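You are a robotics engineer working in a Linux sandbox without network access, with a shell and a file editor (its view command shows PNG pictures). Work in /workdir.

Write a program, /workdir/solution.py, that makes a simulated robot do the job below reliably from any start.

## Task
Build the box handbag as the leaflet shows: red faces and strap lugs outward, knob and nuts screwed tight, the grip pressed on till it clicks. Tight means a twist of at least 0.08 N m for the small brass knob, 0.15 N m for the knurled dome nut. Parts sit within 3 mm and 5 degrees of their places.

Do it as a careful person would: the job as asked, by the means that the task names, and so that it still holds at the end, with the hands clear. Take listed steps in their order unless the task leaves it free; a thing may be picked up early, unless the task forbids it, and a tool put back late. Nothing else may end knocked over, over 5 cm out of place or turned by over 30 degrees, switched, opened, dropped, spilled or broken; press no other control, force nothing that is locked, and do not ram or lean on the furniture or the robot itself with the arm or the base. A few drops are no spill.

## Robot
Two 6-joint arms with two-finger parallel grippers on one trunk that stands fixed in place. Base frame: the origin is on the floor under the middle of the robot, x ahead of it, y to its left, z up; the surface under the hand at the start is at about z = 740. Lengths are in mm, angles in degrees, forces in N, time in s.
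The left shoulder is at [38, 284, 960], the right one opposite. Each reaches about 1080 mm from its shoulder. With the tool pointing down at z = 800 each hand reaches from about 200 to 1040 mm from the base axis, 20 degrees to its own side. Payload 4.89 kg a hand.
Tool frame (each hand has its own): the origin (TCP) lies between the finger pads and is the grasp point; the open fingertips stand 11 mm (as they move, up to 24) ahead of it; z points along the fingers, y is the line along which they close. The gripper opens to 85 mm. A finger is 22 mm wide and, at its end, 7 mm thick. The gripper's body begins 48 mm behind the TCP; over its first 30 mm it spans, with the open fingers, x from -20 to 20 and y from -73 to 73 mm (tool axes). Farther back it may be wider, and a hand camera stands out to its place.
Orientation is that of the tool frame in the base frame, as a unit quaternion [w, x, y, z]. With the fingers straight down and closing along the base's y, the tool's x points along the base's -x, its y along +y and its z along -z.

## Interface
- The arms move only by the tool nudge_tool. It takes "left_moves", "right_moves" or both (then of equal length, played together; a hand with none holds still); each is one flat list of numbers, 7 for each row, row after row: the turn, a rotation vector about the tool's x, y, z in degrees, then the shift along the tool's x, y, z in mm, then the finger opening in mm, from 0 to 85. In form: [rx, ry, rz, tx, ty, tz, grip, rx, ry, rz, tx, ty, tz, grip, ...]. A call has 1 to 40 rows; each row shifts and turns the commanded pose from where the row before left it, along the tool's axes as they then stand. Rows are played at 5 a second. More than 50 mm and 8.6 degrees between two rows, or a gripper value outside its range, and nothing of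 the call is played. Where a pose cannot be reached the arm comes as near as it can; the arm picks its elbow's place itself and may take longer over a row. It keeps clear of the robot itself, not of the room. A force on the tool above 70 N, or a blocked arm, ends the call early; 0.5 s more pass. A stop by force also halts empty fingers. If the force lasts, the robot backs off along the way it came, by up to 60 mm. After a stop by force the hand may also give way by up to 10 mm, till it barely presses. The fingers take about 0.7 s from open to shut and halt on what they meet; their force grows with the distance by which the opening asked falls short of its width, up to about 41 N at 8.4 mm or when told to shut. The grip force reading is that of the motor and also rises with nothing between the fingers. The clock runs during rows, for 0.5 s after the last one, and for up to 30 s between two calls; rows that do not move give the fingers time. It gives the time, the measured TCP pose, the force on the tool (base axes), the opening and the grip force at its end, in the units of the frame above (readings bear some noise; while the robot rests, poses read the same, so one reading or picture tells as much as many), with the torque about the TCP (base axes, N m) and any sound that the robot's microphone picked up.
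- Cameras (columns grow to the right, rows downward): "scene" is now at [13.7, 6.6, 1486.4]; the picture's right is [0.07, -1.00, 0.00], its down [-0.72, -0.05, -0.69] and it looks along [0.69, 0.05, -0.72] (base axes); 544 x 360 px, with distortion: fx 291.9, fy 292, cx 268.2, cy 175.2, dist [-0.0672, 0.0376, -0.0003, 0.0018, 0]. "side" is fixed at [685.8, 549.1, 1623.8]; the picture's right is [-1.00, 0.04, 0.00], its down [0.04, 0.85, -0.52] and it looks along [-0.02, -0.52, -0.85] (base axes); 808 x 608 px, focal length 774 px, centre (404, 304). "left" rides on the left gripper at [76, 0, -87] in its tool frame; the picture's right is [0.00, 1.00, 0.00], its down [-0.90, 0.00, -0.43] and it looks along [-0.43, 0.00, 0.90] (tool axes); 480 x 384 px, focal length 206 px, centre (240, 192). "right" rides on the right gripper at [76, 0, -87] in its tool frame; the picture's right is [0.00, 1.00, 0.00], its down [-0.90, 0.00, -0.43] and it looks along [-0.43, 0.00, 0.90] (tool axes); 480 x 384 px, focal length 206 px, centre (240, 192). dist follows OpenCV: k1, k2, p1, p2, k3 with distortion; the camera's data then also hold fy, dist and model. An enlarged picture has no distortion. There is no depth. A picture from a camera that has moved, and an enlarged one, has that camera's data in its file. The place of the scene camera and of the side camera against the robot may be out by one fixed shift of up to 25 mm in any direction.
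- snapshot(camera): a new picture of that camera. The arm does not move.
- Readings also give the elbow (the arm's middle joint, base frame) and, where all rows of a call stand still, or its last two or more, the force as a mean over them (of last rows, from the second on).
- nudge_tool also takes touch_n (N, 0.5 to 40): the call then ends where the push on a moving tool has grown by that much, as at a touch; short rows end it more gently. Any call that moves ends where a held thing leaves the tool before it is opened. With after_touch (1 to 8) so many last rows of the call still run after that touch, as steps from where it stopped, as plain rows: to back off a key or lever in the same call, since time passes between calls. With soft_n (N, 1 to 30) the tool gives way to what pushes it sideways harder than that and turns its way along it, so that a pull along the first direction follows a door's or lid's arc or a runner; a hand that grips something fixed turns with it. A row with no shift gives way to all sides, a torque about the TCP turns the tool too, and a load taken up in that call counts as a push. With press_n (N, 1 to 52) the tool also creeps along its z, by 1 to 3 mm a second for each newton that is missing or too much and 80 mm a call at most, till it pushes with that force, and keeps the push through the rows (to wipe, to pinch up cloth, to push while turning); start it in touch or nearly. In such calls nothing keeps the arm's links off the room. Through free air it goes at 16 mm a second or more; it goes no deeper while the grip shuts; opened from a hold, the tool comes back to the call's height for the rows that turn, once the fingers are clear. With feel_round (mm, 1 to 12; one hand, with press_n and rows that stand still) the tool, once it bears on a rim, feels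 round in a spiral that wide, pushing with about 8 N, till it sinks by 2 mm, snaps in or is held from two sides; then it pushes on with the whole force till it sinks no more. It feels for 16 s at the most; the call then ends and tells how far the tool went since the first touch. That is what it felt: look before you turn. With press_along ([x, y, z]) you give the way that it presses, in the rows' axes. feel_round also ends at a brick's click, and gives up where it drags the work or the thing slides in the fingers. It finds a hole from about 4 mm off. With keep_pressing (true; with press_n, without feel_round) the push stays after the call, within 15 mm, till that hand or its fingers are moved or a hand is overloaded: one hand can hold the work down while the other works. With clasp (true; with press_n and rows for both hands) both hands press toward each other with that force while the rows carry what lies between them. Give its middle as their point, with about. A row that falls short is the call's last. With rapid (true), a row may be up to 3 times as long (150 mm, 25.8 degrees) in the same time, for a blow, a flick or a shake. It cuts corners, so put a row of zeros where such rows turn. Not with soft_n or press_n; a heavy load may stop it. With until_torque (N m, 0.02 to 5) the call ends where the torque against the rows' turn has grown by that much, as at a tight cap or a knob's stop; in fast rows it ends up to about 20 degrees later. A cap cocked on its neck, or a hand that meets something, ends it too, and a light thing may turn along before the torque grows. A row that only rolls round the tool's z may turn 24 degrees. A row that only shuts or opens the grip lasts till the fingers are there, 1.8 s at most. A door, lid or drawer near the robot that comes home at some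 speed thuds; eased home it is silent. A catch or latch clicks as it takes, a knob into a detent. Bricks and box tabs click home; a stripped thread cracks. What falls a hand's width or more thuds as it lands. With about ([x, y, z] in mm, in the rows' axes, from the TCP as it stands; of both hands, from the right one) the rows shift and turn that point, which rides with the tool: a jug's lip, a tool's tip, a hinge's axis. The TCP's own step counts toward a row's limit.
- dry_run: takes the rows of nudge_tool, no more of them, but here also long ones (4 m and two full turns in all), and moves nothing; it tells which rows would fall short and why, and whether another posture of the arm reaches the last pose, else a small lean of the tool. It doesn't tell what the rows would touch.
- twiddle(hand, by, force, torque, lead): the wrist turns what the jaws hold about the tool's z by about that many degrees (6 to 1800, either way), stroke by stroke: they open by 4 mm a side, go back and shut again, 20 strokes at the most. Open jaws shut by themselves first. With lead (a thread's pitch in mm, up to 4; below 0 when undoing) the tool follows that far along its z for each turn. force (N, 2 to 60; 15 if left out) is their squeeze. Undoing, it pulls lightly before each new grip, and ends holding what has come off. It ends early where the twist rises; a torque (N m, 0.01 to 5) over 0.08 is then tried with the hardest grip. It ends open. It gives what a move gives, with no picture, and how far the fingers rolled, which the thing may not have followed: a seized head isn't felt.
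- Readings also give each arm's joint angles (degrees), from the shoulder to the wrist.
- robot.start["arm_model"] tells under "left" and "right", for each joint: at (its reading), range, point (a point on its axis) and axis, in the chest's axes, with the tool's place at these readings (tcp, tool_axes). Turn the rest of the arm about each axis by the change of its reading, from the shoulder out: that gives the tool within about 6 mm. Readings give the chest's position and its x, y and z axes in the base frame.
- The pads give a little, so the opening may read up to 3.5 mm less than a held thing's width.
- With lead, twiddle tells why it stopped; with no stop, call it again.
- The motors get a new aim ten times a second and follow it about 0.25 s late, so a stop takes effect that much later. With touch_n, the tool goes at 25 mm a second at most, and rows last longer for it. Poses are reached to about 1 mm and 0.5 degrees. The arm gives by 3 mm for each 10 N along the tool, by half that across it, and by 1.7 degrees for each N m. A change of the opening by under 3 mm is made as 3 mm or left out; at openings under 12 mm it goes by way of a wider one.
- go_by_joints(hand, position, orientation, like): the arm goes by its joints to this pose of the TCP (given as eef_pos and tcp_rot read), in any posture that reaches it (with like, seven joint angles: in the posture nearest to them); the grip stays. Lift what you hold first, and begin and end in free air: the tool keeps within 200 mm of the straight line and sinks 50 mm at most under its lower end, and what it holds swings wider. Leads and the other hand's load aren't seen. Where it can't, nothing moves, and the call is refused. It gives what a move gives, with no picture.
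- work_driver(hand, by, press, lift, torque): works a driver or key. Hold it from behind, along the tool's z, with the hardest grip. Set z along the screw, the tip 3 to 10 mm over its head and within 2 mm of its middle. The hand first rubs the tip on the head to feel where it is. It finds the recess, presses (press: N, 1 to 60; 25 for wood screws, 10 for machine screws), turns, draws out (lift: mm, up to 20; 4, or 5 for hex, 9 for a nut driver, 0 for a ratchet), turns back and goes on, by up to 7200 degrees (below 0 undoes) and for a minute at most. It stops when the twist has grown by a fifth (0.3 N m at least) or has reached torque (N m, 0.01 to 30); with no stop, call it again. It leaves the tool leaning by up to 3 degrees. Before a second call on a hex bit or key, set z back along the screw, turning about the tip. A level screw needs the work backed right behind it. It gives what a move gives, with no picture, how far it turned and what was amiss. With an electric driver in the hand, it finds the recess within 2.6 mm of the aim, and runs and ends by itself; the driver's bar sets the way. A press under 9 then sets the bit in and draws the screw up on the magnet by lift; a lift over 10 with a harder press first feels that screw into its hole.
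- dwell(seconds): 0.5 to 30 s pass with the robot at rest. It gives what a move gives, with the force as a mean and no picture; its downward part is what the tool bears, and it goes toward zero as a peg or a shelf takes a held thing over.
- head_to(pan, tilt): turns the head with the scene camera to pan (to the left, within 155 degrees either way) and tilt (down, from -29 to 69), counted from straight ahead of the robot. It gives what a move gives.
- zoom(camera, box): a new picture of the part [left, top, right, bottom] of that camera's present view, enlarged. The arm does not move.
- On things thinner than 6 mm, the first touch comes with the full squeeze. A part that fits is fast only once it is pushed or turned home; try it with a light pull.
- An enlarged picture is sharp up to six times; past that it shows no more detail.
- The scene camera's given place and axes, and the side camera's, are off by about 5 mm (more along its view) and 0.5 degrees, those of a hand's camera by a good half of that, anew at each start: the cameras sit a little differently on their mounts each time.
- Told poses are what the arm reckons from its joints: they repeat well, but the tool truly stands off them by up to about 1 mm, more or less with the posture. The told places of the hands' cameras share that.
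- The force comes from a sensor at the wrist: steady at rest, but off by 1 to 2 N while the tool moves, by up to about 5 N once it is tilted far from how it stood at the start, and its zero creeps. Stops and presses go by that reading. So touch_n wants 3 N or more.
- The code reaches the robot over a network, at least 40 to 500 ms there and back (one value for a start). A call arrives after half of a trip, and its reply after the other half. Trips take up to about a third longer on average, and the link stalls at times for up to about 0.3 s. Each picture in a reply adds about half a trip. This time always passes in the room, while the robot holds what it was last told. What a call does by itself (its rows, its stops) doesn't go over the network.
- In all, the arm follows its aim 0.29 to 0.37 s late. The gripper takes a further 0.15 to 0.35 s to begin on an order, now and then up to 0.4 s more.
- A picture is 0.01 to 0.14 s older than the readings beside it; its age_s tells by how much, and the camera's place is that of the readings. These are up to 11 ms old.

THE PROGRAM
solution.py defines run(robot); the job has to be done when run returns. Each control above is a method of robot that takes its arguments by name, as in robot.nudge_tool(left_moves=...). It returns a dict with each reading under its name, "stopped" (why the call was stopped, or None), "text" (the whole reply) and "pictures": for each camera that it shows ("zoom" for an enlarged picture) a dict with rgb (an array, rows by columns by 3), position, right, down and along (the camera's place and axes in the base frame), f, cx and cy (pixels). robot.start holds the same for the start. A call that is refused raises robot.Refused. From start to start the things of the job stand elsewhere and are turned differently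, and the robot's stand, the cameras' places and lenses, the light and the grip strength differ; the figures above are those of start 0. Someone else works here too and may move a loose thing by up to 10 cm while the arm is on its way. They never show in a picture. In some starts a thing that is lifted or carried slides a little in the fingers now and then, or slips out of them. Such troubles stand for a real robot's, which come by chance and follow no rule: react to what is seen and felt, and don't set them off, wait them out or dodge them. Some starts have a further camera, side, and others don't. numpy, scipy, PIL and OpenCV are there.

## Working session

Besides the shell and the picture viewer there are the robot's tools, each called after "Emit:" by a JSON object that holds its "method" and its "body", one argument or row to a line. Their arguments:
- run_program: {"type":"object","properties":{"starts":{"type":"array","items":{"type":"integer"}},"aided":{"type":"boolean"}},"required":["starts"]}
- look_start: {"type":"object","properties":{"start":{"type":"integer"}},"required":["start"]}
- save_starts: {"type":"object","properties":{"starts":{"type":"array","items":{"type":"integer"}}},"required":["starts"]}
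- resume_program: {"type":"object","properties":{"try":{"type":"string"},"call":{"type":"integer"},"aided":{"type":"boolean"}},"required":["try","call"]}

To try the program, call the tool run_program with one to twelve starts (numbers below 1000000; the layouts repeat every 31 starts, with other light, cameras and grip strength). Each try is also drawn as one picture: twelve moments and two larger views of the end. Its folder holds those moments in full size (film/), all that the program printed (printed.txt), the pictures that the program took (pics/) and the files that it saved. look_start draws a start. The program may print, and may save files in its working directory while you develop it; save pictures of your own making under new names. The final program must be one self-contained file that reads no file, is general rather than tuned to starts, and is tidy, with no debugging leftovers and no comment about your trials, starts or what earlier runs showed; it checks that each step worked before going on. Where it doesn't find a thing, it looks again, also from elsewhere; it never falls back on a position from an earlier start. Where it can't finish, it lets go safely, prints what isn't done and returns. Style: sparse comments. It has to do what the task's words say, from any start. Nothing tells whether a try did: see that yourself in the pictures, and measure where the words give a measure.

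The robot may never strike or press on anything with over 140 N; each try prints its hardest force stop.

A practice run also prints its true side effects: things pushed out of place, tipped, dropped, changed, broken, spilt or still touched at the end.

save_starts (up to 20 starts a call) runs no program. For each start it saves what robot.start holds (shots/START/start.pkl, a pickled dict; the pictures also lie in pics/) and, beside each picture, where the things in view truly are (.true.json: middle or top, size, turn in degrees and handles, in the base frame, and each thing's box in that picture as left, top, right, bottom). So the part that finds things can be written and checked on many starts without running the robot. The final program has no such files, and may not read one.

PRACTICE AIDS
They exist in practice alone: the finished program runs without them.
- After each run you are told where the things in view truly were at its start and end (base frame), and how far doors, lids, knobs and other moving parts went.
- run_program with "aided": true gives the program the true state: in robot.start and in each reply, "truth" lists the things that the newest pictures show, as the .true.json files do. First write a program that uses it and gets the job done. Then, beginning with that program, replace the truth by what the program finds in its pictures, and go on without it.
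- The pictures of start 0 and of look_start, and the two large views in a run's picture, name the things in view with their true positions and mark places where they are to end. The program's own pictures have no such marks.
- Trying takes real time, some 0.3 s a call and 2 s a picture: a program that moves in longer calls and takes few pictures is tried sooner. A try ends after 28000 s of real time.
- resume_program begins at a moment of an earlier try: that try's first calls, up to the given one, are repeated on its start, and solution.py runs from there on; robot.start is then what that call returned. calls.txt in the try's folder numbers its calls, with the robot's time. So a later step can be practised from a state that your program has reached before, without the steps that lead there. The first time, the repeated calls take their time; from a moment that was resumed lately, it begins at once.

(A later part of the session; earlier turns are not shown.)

```bash
cd /workdir; ls; ls dev dev/src runs | head -100; wc -l dev/src/*.py dev/*.py
```

```text
dev
pics
runs
shots
solution.py
start0
tools_ls.py
dev:
ba.py
brief.sh
build.py
cal0.py
cal1.py
cal2.py
dbg.py
e1.py
e2.py
fix0.pkl
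fix1.pkl
fix2.pkl
lib0.py
m1.py
mont.py
off.py
ortho.py
show.py
src
t_cal.py
x.py

dev/src:
10_geometry.py
20_shapes.py
30_vision.py
50_arm.py
60_planning.py
70_job.py

runs:
001_start0
003_start0
004_start0
005_start0
006_start0
007_start0
008_start0
008_start13
008_start4
009_start10
010_start10
010_start13
011_start10
011_start13
012_start10
013_start10
014_start10
015_start10
015_start13
  231 dev/src/10_geometry.py
  150 dev/src/20_shapes.py
  150 dev/src/30_vision.py
  178 dev/src/50_arm.py
  102 dev/src/60_planning.py
  286 dev/src/70_job.py
   33 dev/ba.py
    4 dev/build.py
   17 dev/cal0.py
   47 dev/cal1.py
   10 dev/cal2.py
   90 dev/dbg.py
   25 dev/e1.py
   28 dev/e2.py
   48 dev/lib0.py
   27 dev/m1.py
   13 dev/mont.py
   31 dev/off.py
   21 dev/ortho.py
    8 dev/show.py
   14 dev/t_cal.py
   14 dev/x.py
 1527 total
```

```bash
cd /workdir; cat dev/src/10_geometry.py dev/src/20_shapes.py
```

```text
"""Builds the box handbag: finds each part by fitting its shape to pictures, then sets it in by sight and touch."""
import itertools
from functools import lru_cache, reduce

import cv2
import numpy as np
from scipy.spatial import ConvexHull
from scipy.spatial.transform import Rotation

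X, Y, Z = np.eye(3)


# ---------------------------------------------------------------- geometry

def unit(v):
    return v / np.linalg.norm(v, axis=-1, keepdims=True)


def frame(at=(0, 0, 0), turn=(0, 0, 0)):
    """Rigid transform from a place and a rotation vector in degrees."""
    T = np.eye(4)
    T[:3, :3] = Rotation.from_rotvec(np.array(turn, float), degrees=True).as_matrix()
    T[:3, 3] = at
    return T


def inv(T):
    U = np.eye(4)
    U[:3, :3] = T[:3, :3].T
    U[:3, 3] = -T[:3, :3].T @ T[:3, 3]
    return U


def apply(T, points):
    return np.asarray(points, float) @ T[:3, :3].T + T[:3, 3]


def turn_of(T):
    return Rotation.from_matrix(T[:3, :3]).as_rotvec(degrees=True)


def rigid(T):
    """The same pose without rounding errors in its axes."""
    return frame(T[:3, 3], turn_of(T))


def gap(A, B):
    """Distance and angle between two poses."""
    return np.linalg.norm(A[:3, 3] - B[:3, 3]), np.linalg.norm(turn_of(inv(A) @ B))


def tipped(T, start, end, about):
    """Pose T turned about a point so that the direction `start` comes to lie along `end`."""
    axis = np.cross(start, end)
    return frame(about, axis / (np.linalg.norm(axis) + 1e-12) * angle(start, end)) @ frame(-np.asarray(about)) @ T


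def angle(a, b):
    return np.degrees(np.arccos(np.clip(unit(a) @ unit(b), -1, 1)))


def outline(length, width, radius=0.0, x=0.0, y=0.0):
    """Rectangle with rounded corners."""
    arc = np.linspace(0, np.pi / 2, 5 if radius else 1)
    corners = [(1, 1), (-1, 1), (-1, -1), (1, -1)]
    return np.array([(x + a * (length / 2 - radius) + radius * np.cos(t + k * np.pi / 2),
                      y + b * (width / 2 - radius) + radius * np.sin(t + k * np.pi / 2))
                     for k, (a, b) in enumerate(corners) for t in arc])


def circle(radius, x=0.0, y=0.0, n=24):
    t = np.arange(n) * 2 * np.pi / n
    return np.c_[x + radius * np.cos(t), y + radius * np.sin(t)]


def stack(*layers):
    """Points of outlines, each given with its height."""
    return np.vstack([np.c_[shape, np.full(len(shape), z)] for shape, z in layers])


def prism(shape, z0, z1):
    return stack((shape, z0), (shape, z1))


def slab(length, width, z0, z1, radius):
    """Plate with all edges rounded."""
    insets = radius * np.array([(0, 1), (0.3, 0.3), (0.9, 0)])
    return stack(*[(outline(length - 2 * a, width - 2 * a, radius - a), z) for a, b in insets for z in (z0 + b, z1 - b)])


def box(xs, ys, zs):
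    return np.array(list(itertools.product(xs, ys, zs)), float)


def lathe(profile, x=0.0, y=0.0):
    return stack(*[(circle(r, x, y), z) for r, z in profile])


def tube(a, b, radius):
    a, b = np.array(a, float), np.array(b, float)
    ring = circle(radius, n=16) @ np.array([Y, np.cross(unit(b - a), Y)])
    return np.vstack([a + ring, b + ring])


class Solid:
    """Convex piece of one colour. Its edges count as outline, and where sharp also as creases."""

    def __init__(self, points, colour, creases=True, seen=True):
        hull = ConvexHull(points)
        self.points, self.colour = points[hull.vertices], colour
        _, first, face = np.unique(hull.equations.round(4) + 0.0, axis=0, return_index=True, return_inverse=True)
        self.planes = hull.equations[first]
        self.triangles, self.normals = points[hull.simplices], hull.equations[:, :3]
        self.edges, self.seen = [], seen
        for i, neighbours in enumerate(hull.neighbors):
            for k, j in enumerate(neighbours):
                if i < j and face[i] != face[j]:
                    a, b = points[np.delete(hull.simplices[i], k)]
                    m, n = self.normals[i], self.normals[j]
                    self.edges.append((a, b, m, n, creases and m @ n < 0.75))

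    def depth(self, points):
        """Roughly the distance of points from the solid; below zero inside it."""
        return (points @ self.planes[:, :3].T + self.planes[:, 3]).max(axis=1)

    def hides(self, eye, points, grow):
        start = self.planes[:, :3] @ eye + self.planes[:, 3] - grow
        slope = (points - eye) @ self.planes[:, :3].T
        t = -start / np.where(np.abs(slope) < 1e-9, 1e-9, slope)
        enter = np.where(slope < 0, t, 0).max(axis=1, initial=0)
        leave = np.where(slope >= 0, t, 1).min(axis=1, initial=1)
        return (enter < leave) & (start > 0).any()


class Shape:
    """Solids and marks (closed lines on a face: holes, windows), sampled along their edges and over their faces."""

    def __init__(self, solids, marks=(), holes=(), step=1.5, weight=1.0):
        self.solids = solids
        self.corners = np.vstack([s.points for s in solids])
        low, high = self.corners.min(axis=0), self.corners.max(axis=0)
        self.middle, self.size = (low + high) / 2, high - low
        self.radius = np.linalg.norm(self.corners - self.middle, axis=1).max()
        edges = [edge + (i,) for i, s in enumerate(solids) if s.seen for edge in s.edges]
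        for line, normal in marks:
            edges += [(a, b, normal, normal, True, -1) for a, b in zip(line, np.roll(line, 1, axis=0))]
        rows = [np.zeros((0, 15))]
        for a, b, m, n, sharp, owner in edges:
            length = np.linalg.norm(b - a)
            count = max(1, round(length / step))
            t = (np.arange(count)[:, None] + 0.5) / count
            rest = np.r_[(b - a) / length, m, n, sharp, length / count, owner]
            rows.append(np.c_[a + t * (b - a), np.tile(rest, (count, 1))])
        rows = np.vstack(rows)
        rows = rows[self._exposed(rows[:, :3], np.where(rows[:, 14] < 0, np.nan, rows[:, 14]))]
        self.edge, self.tangent, self.left, self.right = np.split(rows[:, :12], 4, axis=1)
        self.sharp, self.length = rows[:, 12] > 0, rows[:, 13] * weight
        self._sample_faces(holes)
        wires = np.vstack([np.linspace(a, b, 2 + int(np.linalg.norm(b - a) / 3)) for s in solids for a, b, *_ in s.edges])
        self.wires = wires[np.unique((wires / 2).round(), axis=0, return_index=True)[1]]

    def _exposed(self, points, owner):
        free = np.ones(len(points), bool)
        for i, solid in enumerate(self.solids):
            free &= (owner == i) | np.isnan(owner) | (solid.depth(points) > 0.1)
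        return free

    def _sample_faces(self, holes, count=900):
        random = np.random.default_rng(0)
        triangles = np.vstack([s.triangles for s in self.solids])
        owner = np.concatenate([[i] * len(s.triangles) for i, s in enumerate(self.solids)])
        area = np.linalg.norm(np.cross(triangles[:, 1] - triangles[:, 0], triangles[:, 2] - triangles[:, 0]), axis=1)
        pick = random.choice(len(area), count, p=area / area.sum())
        points = np.einsum('nk,nkd->nd', random.dirichlet([1, 1, 1], count), triangles[pick])
        keep = self._exposed(points, owner[pick])
        for hole in holes:
            keep &= Solid(hole, None, seen=False).depth(points) > 0.5
        self.face, self.normal = points[keep], np.vstack([s.normals for s in self.solids])[pick][keep]
        self.colour = np.array([self.solids[i].colour for i in owner[pick][keep]])


class Body:
    """A shape at a pose."""

    def __init__(self, kind, pose, shape=None):
        self.kind, self.pose = kind, pose
        self.shape = shape or shape_of(kind)

    @property
    def middle(self):
        return apply(self.pose, self.shape.middle)

    def hides(self, eye, points, grow):
        back = inv(self.pose)
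        eye, points = apply(back, eye), apply(back, points)
        ray = points - eye
        along = np.clip(ray @ (self.shape.middle - eye) / (ray * ray).sum(axis=1), 0, 1)
        near = np.linalg.norm(eye + along[:, None] * ray - self.shape.middle, axis=1) < self.shape.radius + grow + 1
        hidden = np.zeros(len(points), bool)
        if near.any():
            hidden[near] = np.any([s.hides(eye, points[near], grow) for s in self.shape.solids], axis=0)
        return hidden

    @property
    def corners(self):
        return apply(self.pose, self.shape.corners)

    def at(self, pose):
        return Body(self.kind, pose, self.shape)

    def distance(self, points, enough=30.0):
        """Roughly the least distance from any of the points to the body, if it is under `enough`."""
        points = apply(inv(self.pose), points)
        points = points[(np.abs(points - self.shape.middle) - self.shape.size / 2).max(axis=1) < enough]
        return min(s.depth(points).min(initial=enough) for s in self.shape.solids) if len(points) else enough


def clearance(bodies, others, enough=30.0):
    """Roughly the least gap between two sets of bodies, if it is under `enough`; below zero where they overlap."""
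    for a in bodies:
        wires = apply(a.pose, a.shape.wires)
        for b in others:
            if np.linalg.norm(a.middle - b.middle) < a.shape.radius + b.shape.radius + enough:
                enough = b.distance(wires, enough)
                if b.shape.radius < 200:
                    enough = a.distance(apply(b.pose, b.shape.wires), enough)
            if enough < -2:
                return enough
    return enough


# ---------------------------------------------------------------- the kit
# Parts have their origin on their underside and x along the bag, as they sit in it.

MAT, PINE, WALNUT, RED, BRASS, BLACK, WHITE, CREAM = range(8)
TABLE_Z, BOARD_THICKNESS = 740.0, 9.0
ROD_X, ROD_TOP = 88.0, 133.0


def bore(radius, z0, z1, x=0.0):
    return [(stack((circle(radius, x, n=16), z1)), Z), (stack((circle(radius, x, n=16), z0)), -Z)]


def block(length, width, height, x, y):
    side, top = outline(length, width, 0, x, y), outline(length - 1, width - 1, 0, x, y)
    return Solid(stack((side, 0), (side, height - 1), (top, height - 0.2)), PINE, creases=False)


def board_shape():
    """The board with its jig, racks and rests; the origin lies under the middle of the bag."""
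    solids = [Solid(prism(outline(760, 330, y=45), -BOARD_THICKNESS, 0), MAT, creases=False)]
    for s in (-1, 1):
        solids += [block(140, 13, 12, 0, 37 * s), block(13, 40, 12, 106 * s, 0), block(8, 64, 8, -250 + 80 * s, -70),
                   block(8, 20, 8, 70 * s, 120), block(8, 20, 8, 90 * s, 120)]
        solids += [block(19, 9.5, 17, 250 + 52 * s, y + d) for y in (-75, -25, 25) for d in (-7.3, 7.3)]
    return Shape(solids, [(stack((outline(752, 322, y=45), 0)), Z)], step=4)


def base_shape():
    step = stack((outline(155.2, 56), 16), (outline(155.2, 56), 20), (outline(152.4, 53.2), 21.4))
    return Shape([Solid(slab(196, 58, 4, 16.4, 2), WALNUT, seen=False), Solid(step, WALNUT, seen=False)]
                 + [Solid(lathe([(2.95, 16), (2.95, ROD_TOP - 2)], x), BRASS, creases=False) for x in (-ROD_X, ROD_X)], step=2)


def tips_shape():
    """The ends of the two rods: the sharpest marks of where the bag stands."""
    cone = [(3, ROD_TOP - 3), (3, ROD_TOP - 1.7), (2, ROD_TOP)]
    return Shape([Solid(lathe(cone, x), BRASS, creases=False) for x in (-ROD_X, ROD_X)],
                 [(stack((circle(2, x), ROD_TOP)), Z) for x in (-ROD_X, ROD_X)], step=0.5, weight=12)


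def end_shape():
    solids = [Solid(prism(outline(15.3, 58, 2, 2.15), 0, 82), WALNUT), Solid(box((9.8, 10.2), (-22, 22), (8, 74)), RED)]
    for width, y in ((5.5, -26.25), (16, -10.5), (16, 10.5), (5.5, 26.25)):
        rib, tip = outline(4.5, width, 0, -7.75, y), outline(2.9, width - 1.6, 0, -7.75, y)
        solids.append(Solid(stack((rib, 0), (rib, 80), (tip, 82)), WALNUT))
    return Shape(solids, bore(3.5, 0, 82))


def divider_shape():
    return Shape([Solid(box((-82, 82), (-2, 2), (0, 68)), CREAM)], step=2)


def panel_shape():
    """Its red face looks along y."""
    return Shape([Solid(box((-82, 82), (-2, 2), (0, 76)), RED),
                  Solid(box((-81.5, 81.5), (-2.05, -2), (0.5, 75.5)), CREAM, seen=False)], step=2)


def rim_shape():
    window = outline(132.5, 34)
    marks = [(stack((window, 8)), Z), (stack((window, 0)), -Z)] + bore(3.5, 0, 8, -ROD_X) + bore(3.5, 0, 8, ROD_X)
    return Shape([Solid(prism(outline(196, 58, 3), 0, 8), WALNUT)], marks, [prism(window, -1, 9)], step=2)


def top_shape():
    return Shape([Solid(slab(144, 46, 5, 11, 1.5), RED, creases=False),
                  Solid(prism(outline(131, 32.5), 0, 5), CREAM, seen=False),
                  Solid(lathe([(2.5, 11), (2.5, 16.6), (1.65, 18)]), BRASS, creases=False)], [(stack((circle(1.65), 18)), Z)], step=1)


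def lug_shape():
    slot = outline(9.2, 14, 0, 20.5)
    return Shape([Solid(prism(outline(38.7, 22, 4, 10.65), 0, 4), WHITE)],
                 [(stack((slot, 4)), Z), (stack((slot, 0)), -Z)] + bore(3.5, 0, 4),
                 [prism(slot, -1, 5), prism(circle(3.5), -1, 5)], step=1)


def handle_shape():
    path = [(48.3, 4)] + [(32.3 + 16 * np.cos(t), 40.3 + 16 * np.sin(t)) for t in np.linspace(0, np.pi / 2, 4)]
    solids, marks = [Solid(tube((-32.3, 0, 56.3), (32.3, 0, 56.3), 3.9), BRASS, creases=False)], []
    for s in (-1, 1):
        solids += [Solid(tube((s * a[0], 0, a[1]), (s * b[0], 0, b[1]), 3.9), BRASS, creases=False)
                   for a, b in zip(path, path[1:])]
        solids.append(Solid(prism(outline(55.4, 20, 5, s * 70.3), 0, 4), BRASS))
        marks += bore(3.7, 0, 4, s * ROD_X)
    return Shape(solids, marks)


def grip_shape():
    back = stack((outline(56, 18, 2), 11.3), (outline(56, 18, 2), 14), (outline(55, 17, 1.5), 15.4), (outline(52, 14, 0.5), 16))
    lips = [stack((outline(56, 2.5, y=y), 0), (outline(56, 4.75, y=y), 0.8), (outline(56, 4.75, y=y), 11.3))
            for y in (-6.6, 6.6)]
    return Shape([Solid(p, BLACK, creases=False) for p in [back] + lips], step=1)


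def nut_shape():
    dome = [(2 + 8.4 * np.cos(t), 11 + 8 * np.sin(t)) for t in np.linspace(0, np.pi / 2, 6)]
    return Shape([Solid(lathe([(10.4, 0)] + dome), BRASS, creases=False)], bore(3.5, 0, 19)[1:], step=1)


def knob_shape():
    return Shape([Solid(lathe([(8.9, 0), (8.9, 12), (6.1, 16)]), BRASS)], bore(2.5, 0, 16)[1:], step=1)


def collar_shape():
    return Shape([Solid(lathe([(7.8, 0), (8.6, 0.8), (8.6, 9.2), (7.8, 10)]), BLACK, creases=False)], bore(3.5, 1, 9), step=1)


def table_shape():
    return Shape([Solid(box((-1500, 1500), (-1500, 1500), (-100, 0)), PINE, seen=False)])


def leaflet_shape():
    """The leaflet's card, leaning back along x from its lower edge."""
    return Shape([Solid(apply(frame(turn=(0, 30, 0)), box((0, 2), (-212, 212), (0, 305))), WHITE)], step=8)


SHAPES = {'board': board_shape, 'base': base_shape, 'tips': tips_shape, 'end': end_shape, 'divider': divider_shape, 'badge': panel_shape, 'pocket': panel_shape,
          'rim': rim_shape, 'top': top_shape, 'lug': lug_shape, 'handle': handle_shape, 'grip': grip_shape,
          'nut': nut_shape, 'knob': knob_shape, 'collar': collar_shape, 'table': table_shape, 'leaflet': leaflet_shape}


@lru_cache(None)
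def shape_of(kind):
    return SHAPES[kind]()


def fingertip(opening):
    """How far the fingertips stand ahead of the TCP."""
    return np.sqrt(60 ** 2 - (opening / 2 - 5) ** 2) - 35.6


@lru_cache(None)
def gripper_shape(opening):
    half, tip = opening / 2, fingertip(opening)
    pieces = [box((-20, 20), (-38, 38), (-80, -48)), prism(circle(39, n=12), -230, -72),
              box((35, 97), (-16, 16), (-125, -92)), box((-62, -35), (-16, 16), (-125, -80))]
    for s in (-1, 1):
        pieces += [np.vstack([box((-11, 11), (s * half, s * (half + 7.5)), (tip,)),
                              box((-11, 11), (s * half, s * (half + 14)), (tip - 38,))]),
                   np.vstack([box((-14, 14), (s * (half + 1), s * (half + 18)), (tip - 36,)),
                              box((-20, 20), (s * (half + 1), s * (half + 32)), (tip - 46,)),
                              box((-20, 20), (s * 8, s * min(half + 54, 74)), (-80, -92))])]
    return Shape([Solid(p, BLACK, seen=False) for p in pieces])


def gripper(pose, opening):
    return Body('gripper', pose, gripper_shape(int(round(opening))))
```

```bash
cd /workdir; cat dev/src/30_vision.py dev/src/50_arm.py dev/src/60_planning.py
```

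```text
# ---------------------------------------------------------------- pictures

class View:
    """An enlarged picture. `fix` is the correction of its camera's told pose; `hands` are the grippers in it."""

    def __init__(self, picture, camera, fix=np.eye(4), hands=()):
        self.camera, self.fix, self.hands = camera, fix, list(hands)
        self.told = camera_pose(picture)
        self.f, self.centre = picture['f'], np.array([picture['cx'], picture['cy']]) - 0.5
        self.rgb = picture['rgb']
        self.size = np.array(self.rgb.shape[1::-1])
        self.tone = cv2.GaussianBlur(np.sqrt(self.rgb.astype(np.float32) + 4) * 16, (0, 0), 0.8)
        self.classes = None

    @property
    def pose(self):
        return self.told @ self.fix

    @property
    def eye(self):
        return self.pose[:3, 3]

    def project(self, points):
        """Pixels and pixels per mm."""
        local = apply(inv(self.pose), points)
        scale = self.f / np.maximum(local[..., 2], 1e-3)
        return local[..., :2] * scale[..., None] + self.centre, scale

    def inside(self, pixels, margin=0):
        return ((pixels >= margin) & (pixels <= self.size - 1 - margin)).all(axis=-1)

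    def ground(self, pixels, z):
        rays = np.c_[(np.atleast_2d(pixels) - self.centre) / self.f, np.ones(np.size(pixels) // 2)] @ self.pose[:3, :3].T
        return self.eye + rays * ((z - self.eye[2]) / rays[:, 2:])

    def unhidden(self, body, points, others):
        """Which points on a body's surface show in the picture."""
        free = self.inside(self.project(points)[0], 3)
        for other, grow in [(body, -0.15)] + [(b, -0.15) for b in others if b is not body] + [(b, 0.6) for b in self.hands]:
            if free.any():
                free[free] = ~other.hides(self.eye, points[free], grow)
        return free

    def edges(self, body, others):
        """Indices of the body's edge samples that show."""
        shape = body.shape
        sight = unit(apply(inv(body.pose), self.eye) - shape.edge)
        a, b = (sight * shape.left).sum(axis=1), (sight * shape.right).sum(axis=1)
        shown = ((a > 0) != (b > 0)) | (shape.sharp & (np.minimum(a, b) > 0.1))
        index = np.flatnonzero(shown & (np.abs((sight * shape.tangent).sum(axis=1)) < 0.97))
        return index[self.unhidden(body, apply(body.pose, shape.edge[index]), others)]

    def trace(self, body, index):
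        points = apply(body.pose, body.shape.edge[index])
        pixels, scale = self.project(points)
        along = unit(self.project(points + 0.1 * body.shape.tangent[index] @ body.pose[:3, :3].T)[0] - pixels)
        return points, pixels, scale, along, along[:, ::-1] * [1, -1]

    def slide(self, body, index, reach):
        """Like match, but all the edge samples shift together to where the most edges lie."""
        points, pixels, scale, _, across = self.trace(body, index)
        stride = max(1.0, reach * scale.mean() / 12)
        smooth = cv2.GaussianBlur(self.tone, (0, 0), 0.5 * stride)
        slopes = [cv2.Sobel(smooth, cv2.CV_32F, *d, scale=stride / 4) for d in ((1, 0), (0, 1))]
        steps = np.arange(-12, 13) * reach * scale.mean() / 12
        shifts = np.array(list(itertools.product(steps, steps)))
        some = slice(None, None, 1 + len(index) // 300)
        places = (pixels[some, None] + shifts).astype(np.float32)
        slope = sum(cv2.remap(s, places, None, cv2.INTER_LINEAR) * across[some, k, None, None] for k, s in enumerate(slopes))
        slope = (slope ** 2).sum(axis=2)
        score = body.shape.length[index][some] @ (slope / (slope + 20.0 ** 2))
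        best = shifts[(score * (1 - 0.1 * (shifts ** 2).sum(axis=1) / steps[0] ** 2)).argmax()]
        return points, across, across @ best / scale, np.ones(len(index)), np.full(len(index), 2.0)

    def match(self, body, index, reach):
        """For edge samples: their direction across in the picture, and how far (mm) the likeliest edge lies that way."""
        points, pixels, scale, along, across = self.trace(body, index)
        span = max(reach * scale.mean(), 1.2)
        stride = max(1.0, span / 8)
        steps = np.arange(-np.ceil(2 * span / stride) - 2, np.ceil(2 * span / stride) + 3) * stride
        line = pixels[:, None] + steps[:, None] * across[:, None]
        profile = sum(cv2.remap(self.tone, (line + k * along[:, None]).astype(np.float32), None, cv2.INTER_LINEAR,
                                borderMode=cv2.BORDER_REPLICATE) for k in (-2, 0, 2)) / 3
        slope = np.linalg.norm(profile[:, 2:] - profile[:, :-2], axis=2)
        before, peak, after = slope[:, :-2], slope[:, 1:-1], slope[:, 2:]
        where = steps[2:-2] + stride * 0.5 * (after - before) / np.maximum(2 * peak - before - after, 1e-3)
        strength = np.where((peak >= before) & (peak > after), peak ** 2 / (peak ** 2 + 12.0 ** 2), 0)
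        best = (strength * peak ** 0.3 * np.exp(-0.5 * (where / span) ** 2)).argmax(axis=1)
        rows = np.arange(len(index))
        strength = strength[rows, best]
        return points, across, np.where(strength > 0, where[rows, best], 0) / scale, strength, span / scale


def camera_pose(picture):
    T = frame(picture['position'])
    T[:3, :3] = Rotation.from_matrix(np.array([picture['right'], picture['down'], picture['along']]).T).as_matrix()
    return T


def twist_rows(push, points, T):
    """How shifts (mm) and turns (degrees) of frame T, in its own axes, move points along the directions `push`."""
    return np.c_[push @ T[:3, :3], np.radians(np.cross(points - T[:3, 3], push)) @ T[:3, :3]]


FREE = (30, 30, 30, 20, 20, 20)


def fit(bodies, views, others=(), search=0, reaches=(3, 2, 1.2, 0.7, 0.4), spread=FREE, axes=None, cameras=None):
    """Moves bodies as one till their edges lie on those in the views; returns the share of edges that agree.

    It first searches `search` mm round, then matches edges within `reaches`.
    `spread` is how far they may be off (mm, degrees) in the frame `axes`, else in the base's axes about their middle.
    `cameras` names the cameras whose mounts are fitted too, each with its spread."""
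    cameras = cameras or {}
    scene = list(others) + [b for b in bodies if b not in others]
    prior = 1 / (np.concatenate([spread, *cameras.values()]) + 1e-4) ** 2
    moved = np.zeros(len(prior))
    agree = total = 0.0
    stages = [(View.slide, search), (View.slide, search / 2)] * bool(search) + [(View.match, r) for r in reaches]
    for measure, reach in stages:
        shown = [(body, view, view.edges(body, scene)) for body in bodies for view in views]
        for _ in range(2 if measure is View.match else 1):
            H, g = np.diag(prior), -prior * moved
            agree = total = 0.0
            pivot = frame(bodies[0].middle) if axes is None else axes
            for body, view, index in shown:
                if len(index) < 8:
                    continue
                points, across, off, strength, span = measure(view, body, index, reach)
                local = apply(inv(view.pose), points)
                push = np.c_[across, -(across * local[:, :2]).sum(axis=1) / local[:, 2]] @ view.pose[:3, :3].T
                J = np.hstack([twist_rows(push, points, pivot)]
                              + [twist_rows(push, points, view.pose) * -float(name == view.camera) for name in cameras])
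                length = body.shape.length[index]
                weight = 0.25 * length * strength / (span ** 2 * 0.35 + off ** 2)
                H, g = H + J.T @ (J * weight[:, None]), g + J.T @ (weight * off)
                agree += (length * np.minimum(1, 2 * strength) * np.exp(-0.5 * (off / span) ** 2)).sum()
                total += length.sum()
            step = np.linalg.solve(H, g)
            moved += step
            motion, *mounts = [frame(s[:3], s[3:]) for s in step.reshape(-1, 6)]
            for body in bodies:
                body.pose = rigid(pivot @ motion @ inv(pivot) @ body.pose)
            for name, mount in zip(cameras, mounts):
                for view in views:
                    if view.camera == name:
                        view.fix = view.fix @ mount
    return agree / (total + 10)


# ---------------------------------------------------------------- the arms

DOWN = frame(turn=(0, 180, 0))


class Trouble(Exception):
    """A step did not go as it should."""


def pointing(at, yaw=0.0, lean=(0, 0, 0)):
    """Tool pose with the fingers down, turned about the vertical and then leaned about its own axes."""
    return frame(at, (0, 0, yaw)) @ DOWN @ frame(turn=lean)


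def raised(T, height):
    return frame((0, 0, height)) @ T


def aim(picture, points, margin):
    """Zoom box of a camera round the points, as far as they are in its view."""
    local = apply(inv(picture['pose']), points)
    local = local[local[:, 2] > 20]
    size = np.array(picture['size'], float)
    if not len(local):
        return [0, 0, int(size[0]), int(size[1])]
    pixels, pad = local[:, :2] / local[:, 2:] * picture['f'] + picture['centre'], margin * picture['f'] / local[:, 2:]
    low, high = np.clip((pixels - pad).min(axis=0), 0, size), np.clip((pixels + pad).max(axis=0), 0, size)
    half = size / 2 * np.clip(((high - low) / size).max(), 1 / 6, 1)
    middle = np.clip((low + high) / 2, half, size - half)
    return [int(round(v)) for v in (*(middle - half), *(middle + half))]


def lens(picture):
    return {'pose': camera_pose(picture), 'f': picture['f'], 'centre': (picture['cx'], picture['cy']),
            'size': picture['rgb'].shape[1::-1]}


class Arm:
    def __init__(self, robot, name):
        self.robot, self.name = robot, name
        self.side = 1 if name == 'left' else -1
        start, model = robot.start, robot.start['arm_model'][name]
        chest = frame(start['chest position'])
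        chest[:3, :3] = np.array(start['chest axes']).T
        self.moving = [i for i, (low, high) in enumerate(model['range']) if high > low]
        self.zero, self.range = np.array(model['at'])[self.moving], np.array(model['range'])[self.moving]
        self.pivots = apply(chest, model['point'])[self.moving]
        self.axes = unit(np.array(model['axis'])[self.moving] @ chest[:3, :3].T)
        tool = frame(model['tcp'])
        tool[:3, :3] = np.array(model['tool_axes']).T
        self.tool_at_zero = rigid(chest @ tool)
        self.read(start)
        self.pose[:3, :3] = self.tool_at_zero[:3, :3]
        self.lens = lens(start['pictures'][name])
        self.mount, self.fix = inv(self.pose) @ self.lens['pose'], np.eye(4)
        self.asked, self.aim = 85.0, self.pose

    def read(self, reply):
        w, x, y, z = reply[self.name + '_tcp_rot']
        self.pose = frame(reply[self.name + '_eef_pos'], Rotation.from_quat([x, y, z, w]).as_rotvec(degrees=True))
        self.joints = np.array(reply[self.name + '_joint angles'])[self.moving]
        self.opening = reply[self.name + '_width']
        self.force = np.array(reply[self.name + '_wrist_force'])
        self.torque = np.array(reply[self.name + '_wrist_torque'])
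        self.stopped, self.said = reply['stopped'], reply['text']

    def forward(self, joints):
        """Tool pose, and a point on and the direction of each joint's axis."""
        turns = Rotation.from_rotvec(self.axes * (joints - self.zero)[:, None], degrees=True).as_matrix()
        T, pivots, axes = np.eye(4), [], []
        for pivot, axis, turn in zip(self.pivots, self.axes, turns):
            pivots.append(T[:3, :3] @ pivot + T[:3, 3])
            axes.append(T[:3, :3] @ axis)
            step = np.eye(4)
            step[:3, :3], step[:3, 3] = turn, pivot - turn @ pivot
            T = T @ step
        return T @ self.tool_at_zero, np.array(pivots), np.array(axes)

    def solve(self, goal, seed=None):
        """Joint angles for a pose in the arm's usual posture, or None where it is not well within reach."""
        joints = np.array(self.zero if seed is None else seed, float)
        for _ in range(40):
            T, pivots, axes = self.forward(joints)
            roll = turn_of(inv(T) @ goal)[2]
            if abs(roll) > 20:
                joints[5] += roll * np.sign(axes[5] @ T[:3, 2])
                continue
            error = np.r_[goal[:3, 3] - T[:3, 3], 300 * np.radians(turn_of(goal @ inv(T)))]
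            if np.abs(error).max() < 0.3:
                joints[5] = (joints[5] + 180) % 360 - 180
                room = np.minimum(joints - self.range[:, 0], self.range[:, 1] - joints)
                return joints if (room > (3, 3, 10, 3, 3, 3)).all() and 20 < joints[4] < 160 else None
            J = np.r_[np.cross(axes, T[:3, 3] - pivots).T, 300 * axes.T]
            step = np.degrees(np.linalg.solve(J.T @ J + 30 * np.eye(6), J.T @ error))
            joints += step / max(1, np.abs(step).max() / 20)
            joints[2] = max(joints[2], 4)
        return None

    def links(self, joints):
        """Points along the middle of the forearm and wrist."""
        pivots = self.forward(joints)[1]
        return np.vstack([np.linspace(a, b, n) for a, b, n in zip(pivots[2:], pivots[3:], (8, 3, 3))])

    def between(self, start, goal, step, turn):
        """Poses along the straight way, rolling the way round that the last joint allows."""
        roll = 0.0
        if gap(start, goal)[1] > 8:
            ends = [self.solve(T, self.joints) for T in (start, goal)]
            if ends[0] is not None and ends[1] is not None:
                roll = (ends[1][5] - ends[0][5]) * np.sign(self.axes[5] @ self.tool_at_zero[:3, 2])
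        swing, shift = turn_of(inv(start) @ goal @ frame(turn=(0, 0, -roll))), goal[:3, 3] - start[:3, 3]
        count = int(np.ceil(max(np.linalg.norm(shift) / step, np.linalg.norm(swing + roll * Z) / turn, 1)))
        return [frame(t * shift) @ start @ frame(turn=t * swing) @ frame(turn=t * roll * Z)
                for t in np.arange(1, count + 1) / count]

    def play(self, steps, **options):
        """Plays steps given in the tool's frame; True unless something stopped them.

        `aim` follows the commanded pose, which the arm meets only to some tenths of a millimetre."""
        for k in range(0, len(steps), 40):
            rows = [float(v) for step in steps[k:k + 40] for v in (*turn_of(step), *step[:3, 3], self.asked)]
            self.read(self.robot.nudge_tool(**{self.name + '_moves': rows}, **options))
            self.aim = reduce(np.matmul, steps[k:k + 40], self.aim)
            distance, turn = gap(self.aim, self.pose)
            self.aim = self.pose if self.stopped or distance > 1.5 or turn > 0.6 else rigid(0.6 * self.aim + 0.4 * self.pose)
            if self.stopped:
                return False
        return True

    def move(self, *goals, step=40.0, turn=7.5, rest=2, **options):
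        poses = [self.aim]
        for goal in goals:
            poses += self.between(poses[-1], goal, step, turn)
        return self.play([inv(a) @ b for a, b in zip(poses, poses[1:])] + [np.eye(4)] * rest, **options)

    def go(self, *goals, step=40.0):
        """Moves through free air and makes sure that it arrived."""
        for _ in range(3):
            if not self.move(*goals, step=step):
                raise Trouble(f'the {self.name} hand was stopped on its way')
            distance, turn = gap(self.pose, goals[-1])
            if distance < 2 and turn < 0.8:
                return
            goals = goals[-1:]
        raise Trouble(f'the {self.name} hand did not get where it should')

    def fingers(self, opening):
        self.asked = float(np.clip(opening, 0, 85))
        self.play([np.eye(4)] * 3)

    def hand(self):
        return gripper(self.pose, self.opening)

    def zoom(self, window):
        picture = self.robot.zoom(camera=self.name, box=window)['pictures']['zoom']
        self.pose = rigid(camera_pose(picture) @ inv(self.mount))
        return View(picture, self.name, self.fix, [self.hand()])

    def look(self, points, margin=10.0):
        return self.zoom(aim({**self.lens, 'pose': self.pose @ self.mount @ self.fix}, points, margin))

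    def sweep(self):
        """All that the camera sees beside the gripper, in four enlarged pictures."""
        width, height = self.lens['size']
        return [self.zoom([x, y, x + width // 2, y + height // 2]) for y in (0, height // 3) for x in (0, width // 2)]


class Head:
    def __init__(self, robot):
        self.robot, self.lens, self.fix = robot, lens(robot.start['pictures']['scene']), np.eye(4)

    def zoom(self, window, hands=()):
        return View(self.robot.zoom(camera='scene', box=window)['pictures']['zoom'], 'scene', self.fix, hands)

    def look(self, points, margin=10.0, hands=()):
        return self.zoom(aim({**self.lens, 'pose': self.lens['pose'] @ self.fix}, points, margin), hands)


# ---------------------------------------------------------------- planning

ROUND, PANELS = ('collar', 'knob', 'nut'), ('divider', 'badge', 'pocket')
AROUND = [frame(turn=(0, 0, a))[:3, 0] for a in range(0, 180, 15)]

# For setting a part in: the line along which the fingers close, its width there, where the fingertips go,
# and the shifts across that may be tried, best first.
GRASPS = {
    'end': [(X, 20, (0, 0, 56), (0, 10)), (Y, 58, (0, 0, 59), (0,))],
    'divider': [(Y, 4, (0, 0, 46), (0,))],
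    'badge': [(Y, 4, (0, 0, 63), (0,))],
    'pocket': [(Y, 4, (0, 0, 63), (0,))],
    'rim': [(Y, 58, (0, 0, -2), (0, 20)), (Y, 58, (0, 0, 1.5), (0, 20))],
    'top': [(Y, 46, (0, 0, 3), (0, 20))],
    'lug': [(Y, 22, (3, 0, -1.5), (0,)), (Y, 22, (3, 0, 1), (0,))],
    'handle': [(Y, 7.8, (0, 0, 44), (0, 12))],
    'grip': [(Y, 18, (0, 0, 2), (0,))],
    'collar': [(line, 17.2, (0, 0, 1.6), (0, 5)) for line in AROUND],
    'knob': [(line, 17.8, (0, 0, 2.5), (0, 5)) for line in AROUND],
    'nut': [(line, 20.8, (0, 0, 2), (0, 5)) for line in AROUND],
}


class Grasp:
    """A tool pose in a part's frame."""

    def __init__(self, closing, width, tips, toward=-Z, cost=0.0):
        self.width, self.cost = width, cost
        self.pose = frame(np.array(tips) - fingertip(width) * toward)
        self.pose[:3, :3] = np.array([np.cross(closing, toward), closing, toward]).T


@lru_cache(None)
def setting_grasps(kind):
    return [Grasp(sign * closing, width, tips + shift * np.cross(closing, Z), cost=4 * bool(shift) + 6 * k * (kind not in ROUND))
            for k, (closing, width, tips, shifts) in enumerate(GRASPS[kind])
            for shift in {*shifts, *np.negative(shifts)} for sign in (1, -1)]


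def backed(pose, distance):
    return pose @ frame((0, 0, -distance))


def room(arm, pose, opening, obstacles, seed=None, load=()):
    """How much room the arm and its load have at a pose; far below zero where it cannot get there."""
    joints = arm.solve(pose, seed)
    if joints is None:
        return -99.0
    least = clearance([gripper(pose, opening), *load], obstacles)
    links = arm.links(joints)
    return min([least] + [body.distance(links, 100) - 65 for body in obstacles])


def room_to_grasp(arm, pose, width, obstacles, gaps=(16, 9)):
    """Room for the fingers to come down round something and shut, and the opening that gives it."""
    if any(arm.solve(T) is None for T in (pose, backed(pose, 60))):
        return -99.0, width
    above_ground = [b for b in obstacles if b.kind not in ('table', 'board')]
    ground = [b for b in obstacles if b not in above_ground]
    best = -99.0, width
    for opening in np.minimum(width + np.array(gaps), 85):
        least = 5 * clearance([gripper(pose, w) for w in (width, opening)], ground)
        for T, w in ((pose, opening), (pose, width), (backed(pose, 25), opening), (backed(pose, 60), opening)):
            if least > 0:
                least = min(least, room(arm, T, w, above_ground))
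        if least > best[0] + 1:
            best = least, opening
        if least > 5:
            break
    return best


def route(arm, goal, obstacles, opening, load=None):
    """Waypoints to a goal, raised as little as gives room all the way. `load` is a body in the tool's frame."""
    start, heights = arm.pose, (0, 40, 80, 130, 190, 260)

    def room_at(T):
        return room(arm, T, opening, obstacles, arm.joints, [load.at(T @ load.pose)] if load else [])

    def free(a, b, need):
        return all(room_at(T) > need for T in arm.between(a, b, 25, 15))

    def lifts(T):
        need, found = min(room_at(T) - 1, 10), [T]
        for height in heights[1:]:
            if not free(found[-1], raised(T, height), need):
                break
            found.append(raised(T, height))
        return [T for T in found if room_at(T) > 10]

    if free(start, goal, 10):
        return [goal]
    pairs = sorted(itertools.product(lifts(start), lifts(goal)), key=lambda p: p[0][2, 3] + p[1][2, 3])
    for inward in (0, 120):
        for a, b in pairs:
            between = arm.between(a, b, 25, 15)
            way = [a, frame((-inward, 0, 0)) @ between[len(between) // 2], b] if inward else [a, b]
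            if all(free(p, q, 10) for p, q in zip(way, way[1:])):
                return way + [goal]
    raise Trouble(f'no free way for the {arm.name} hand')
```

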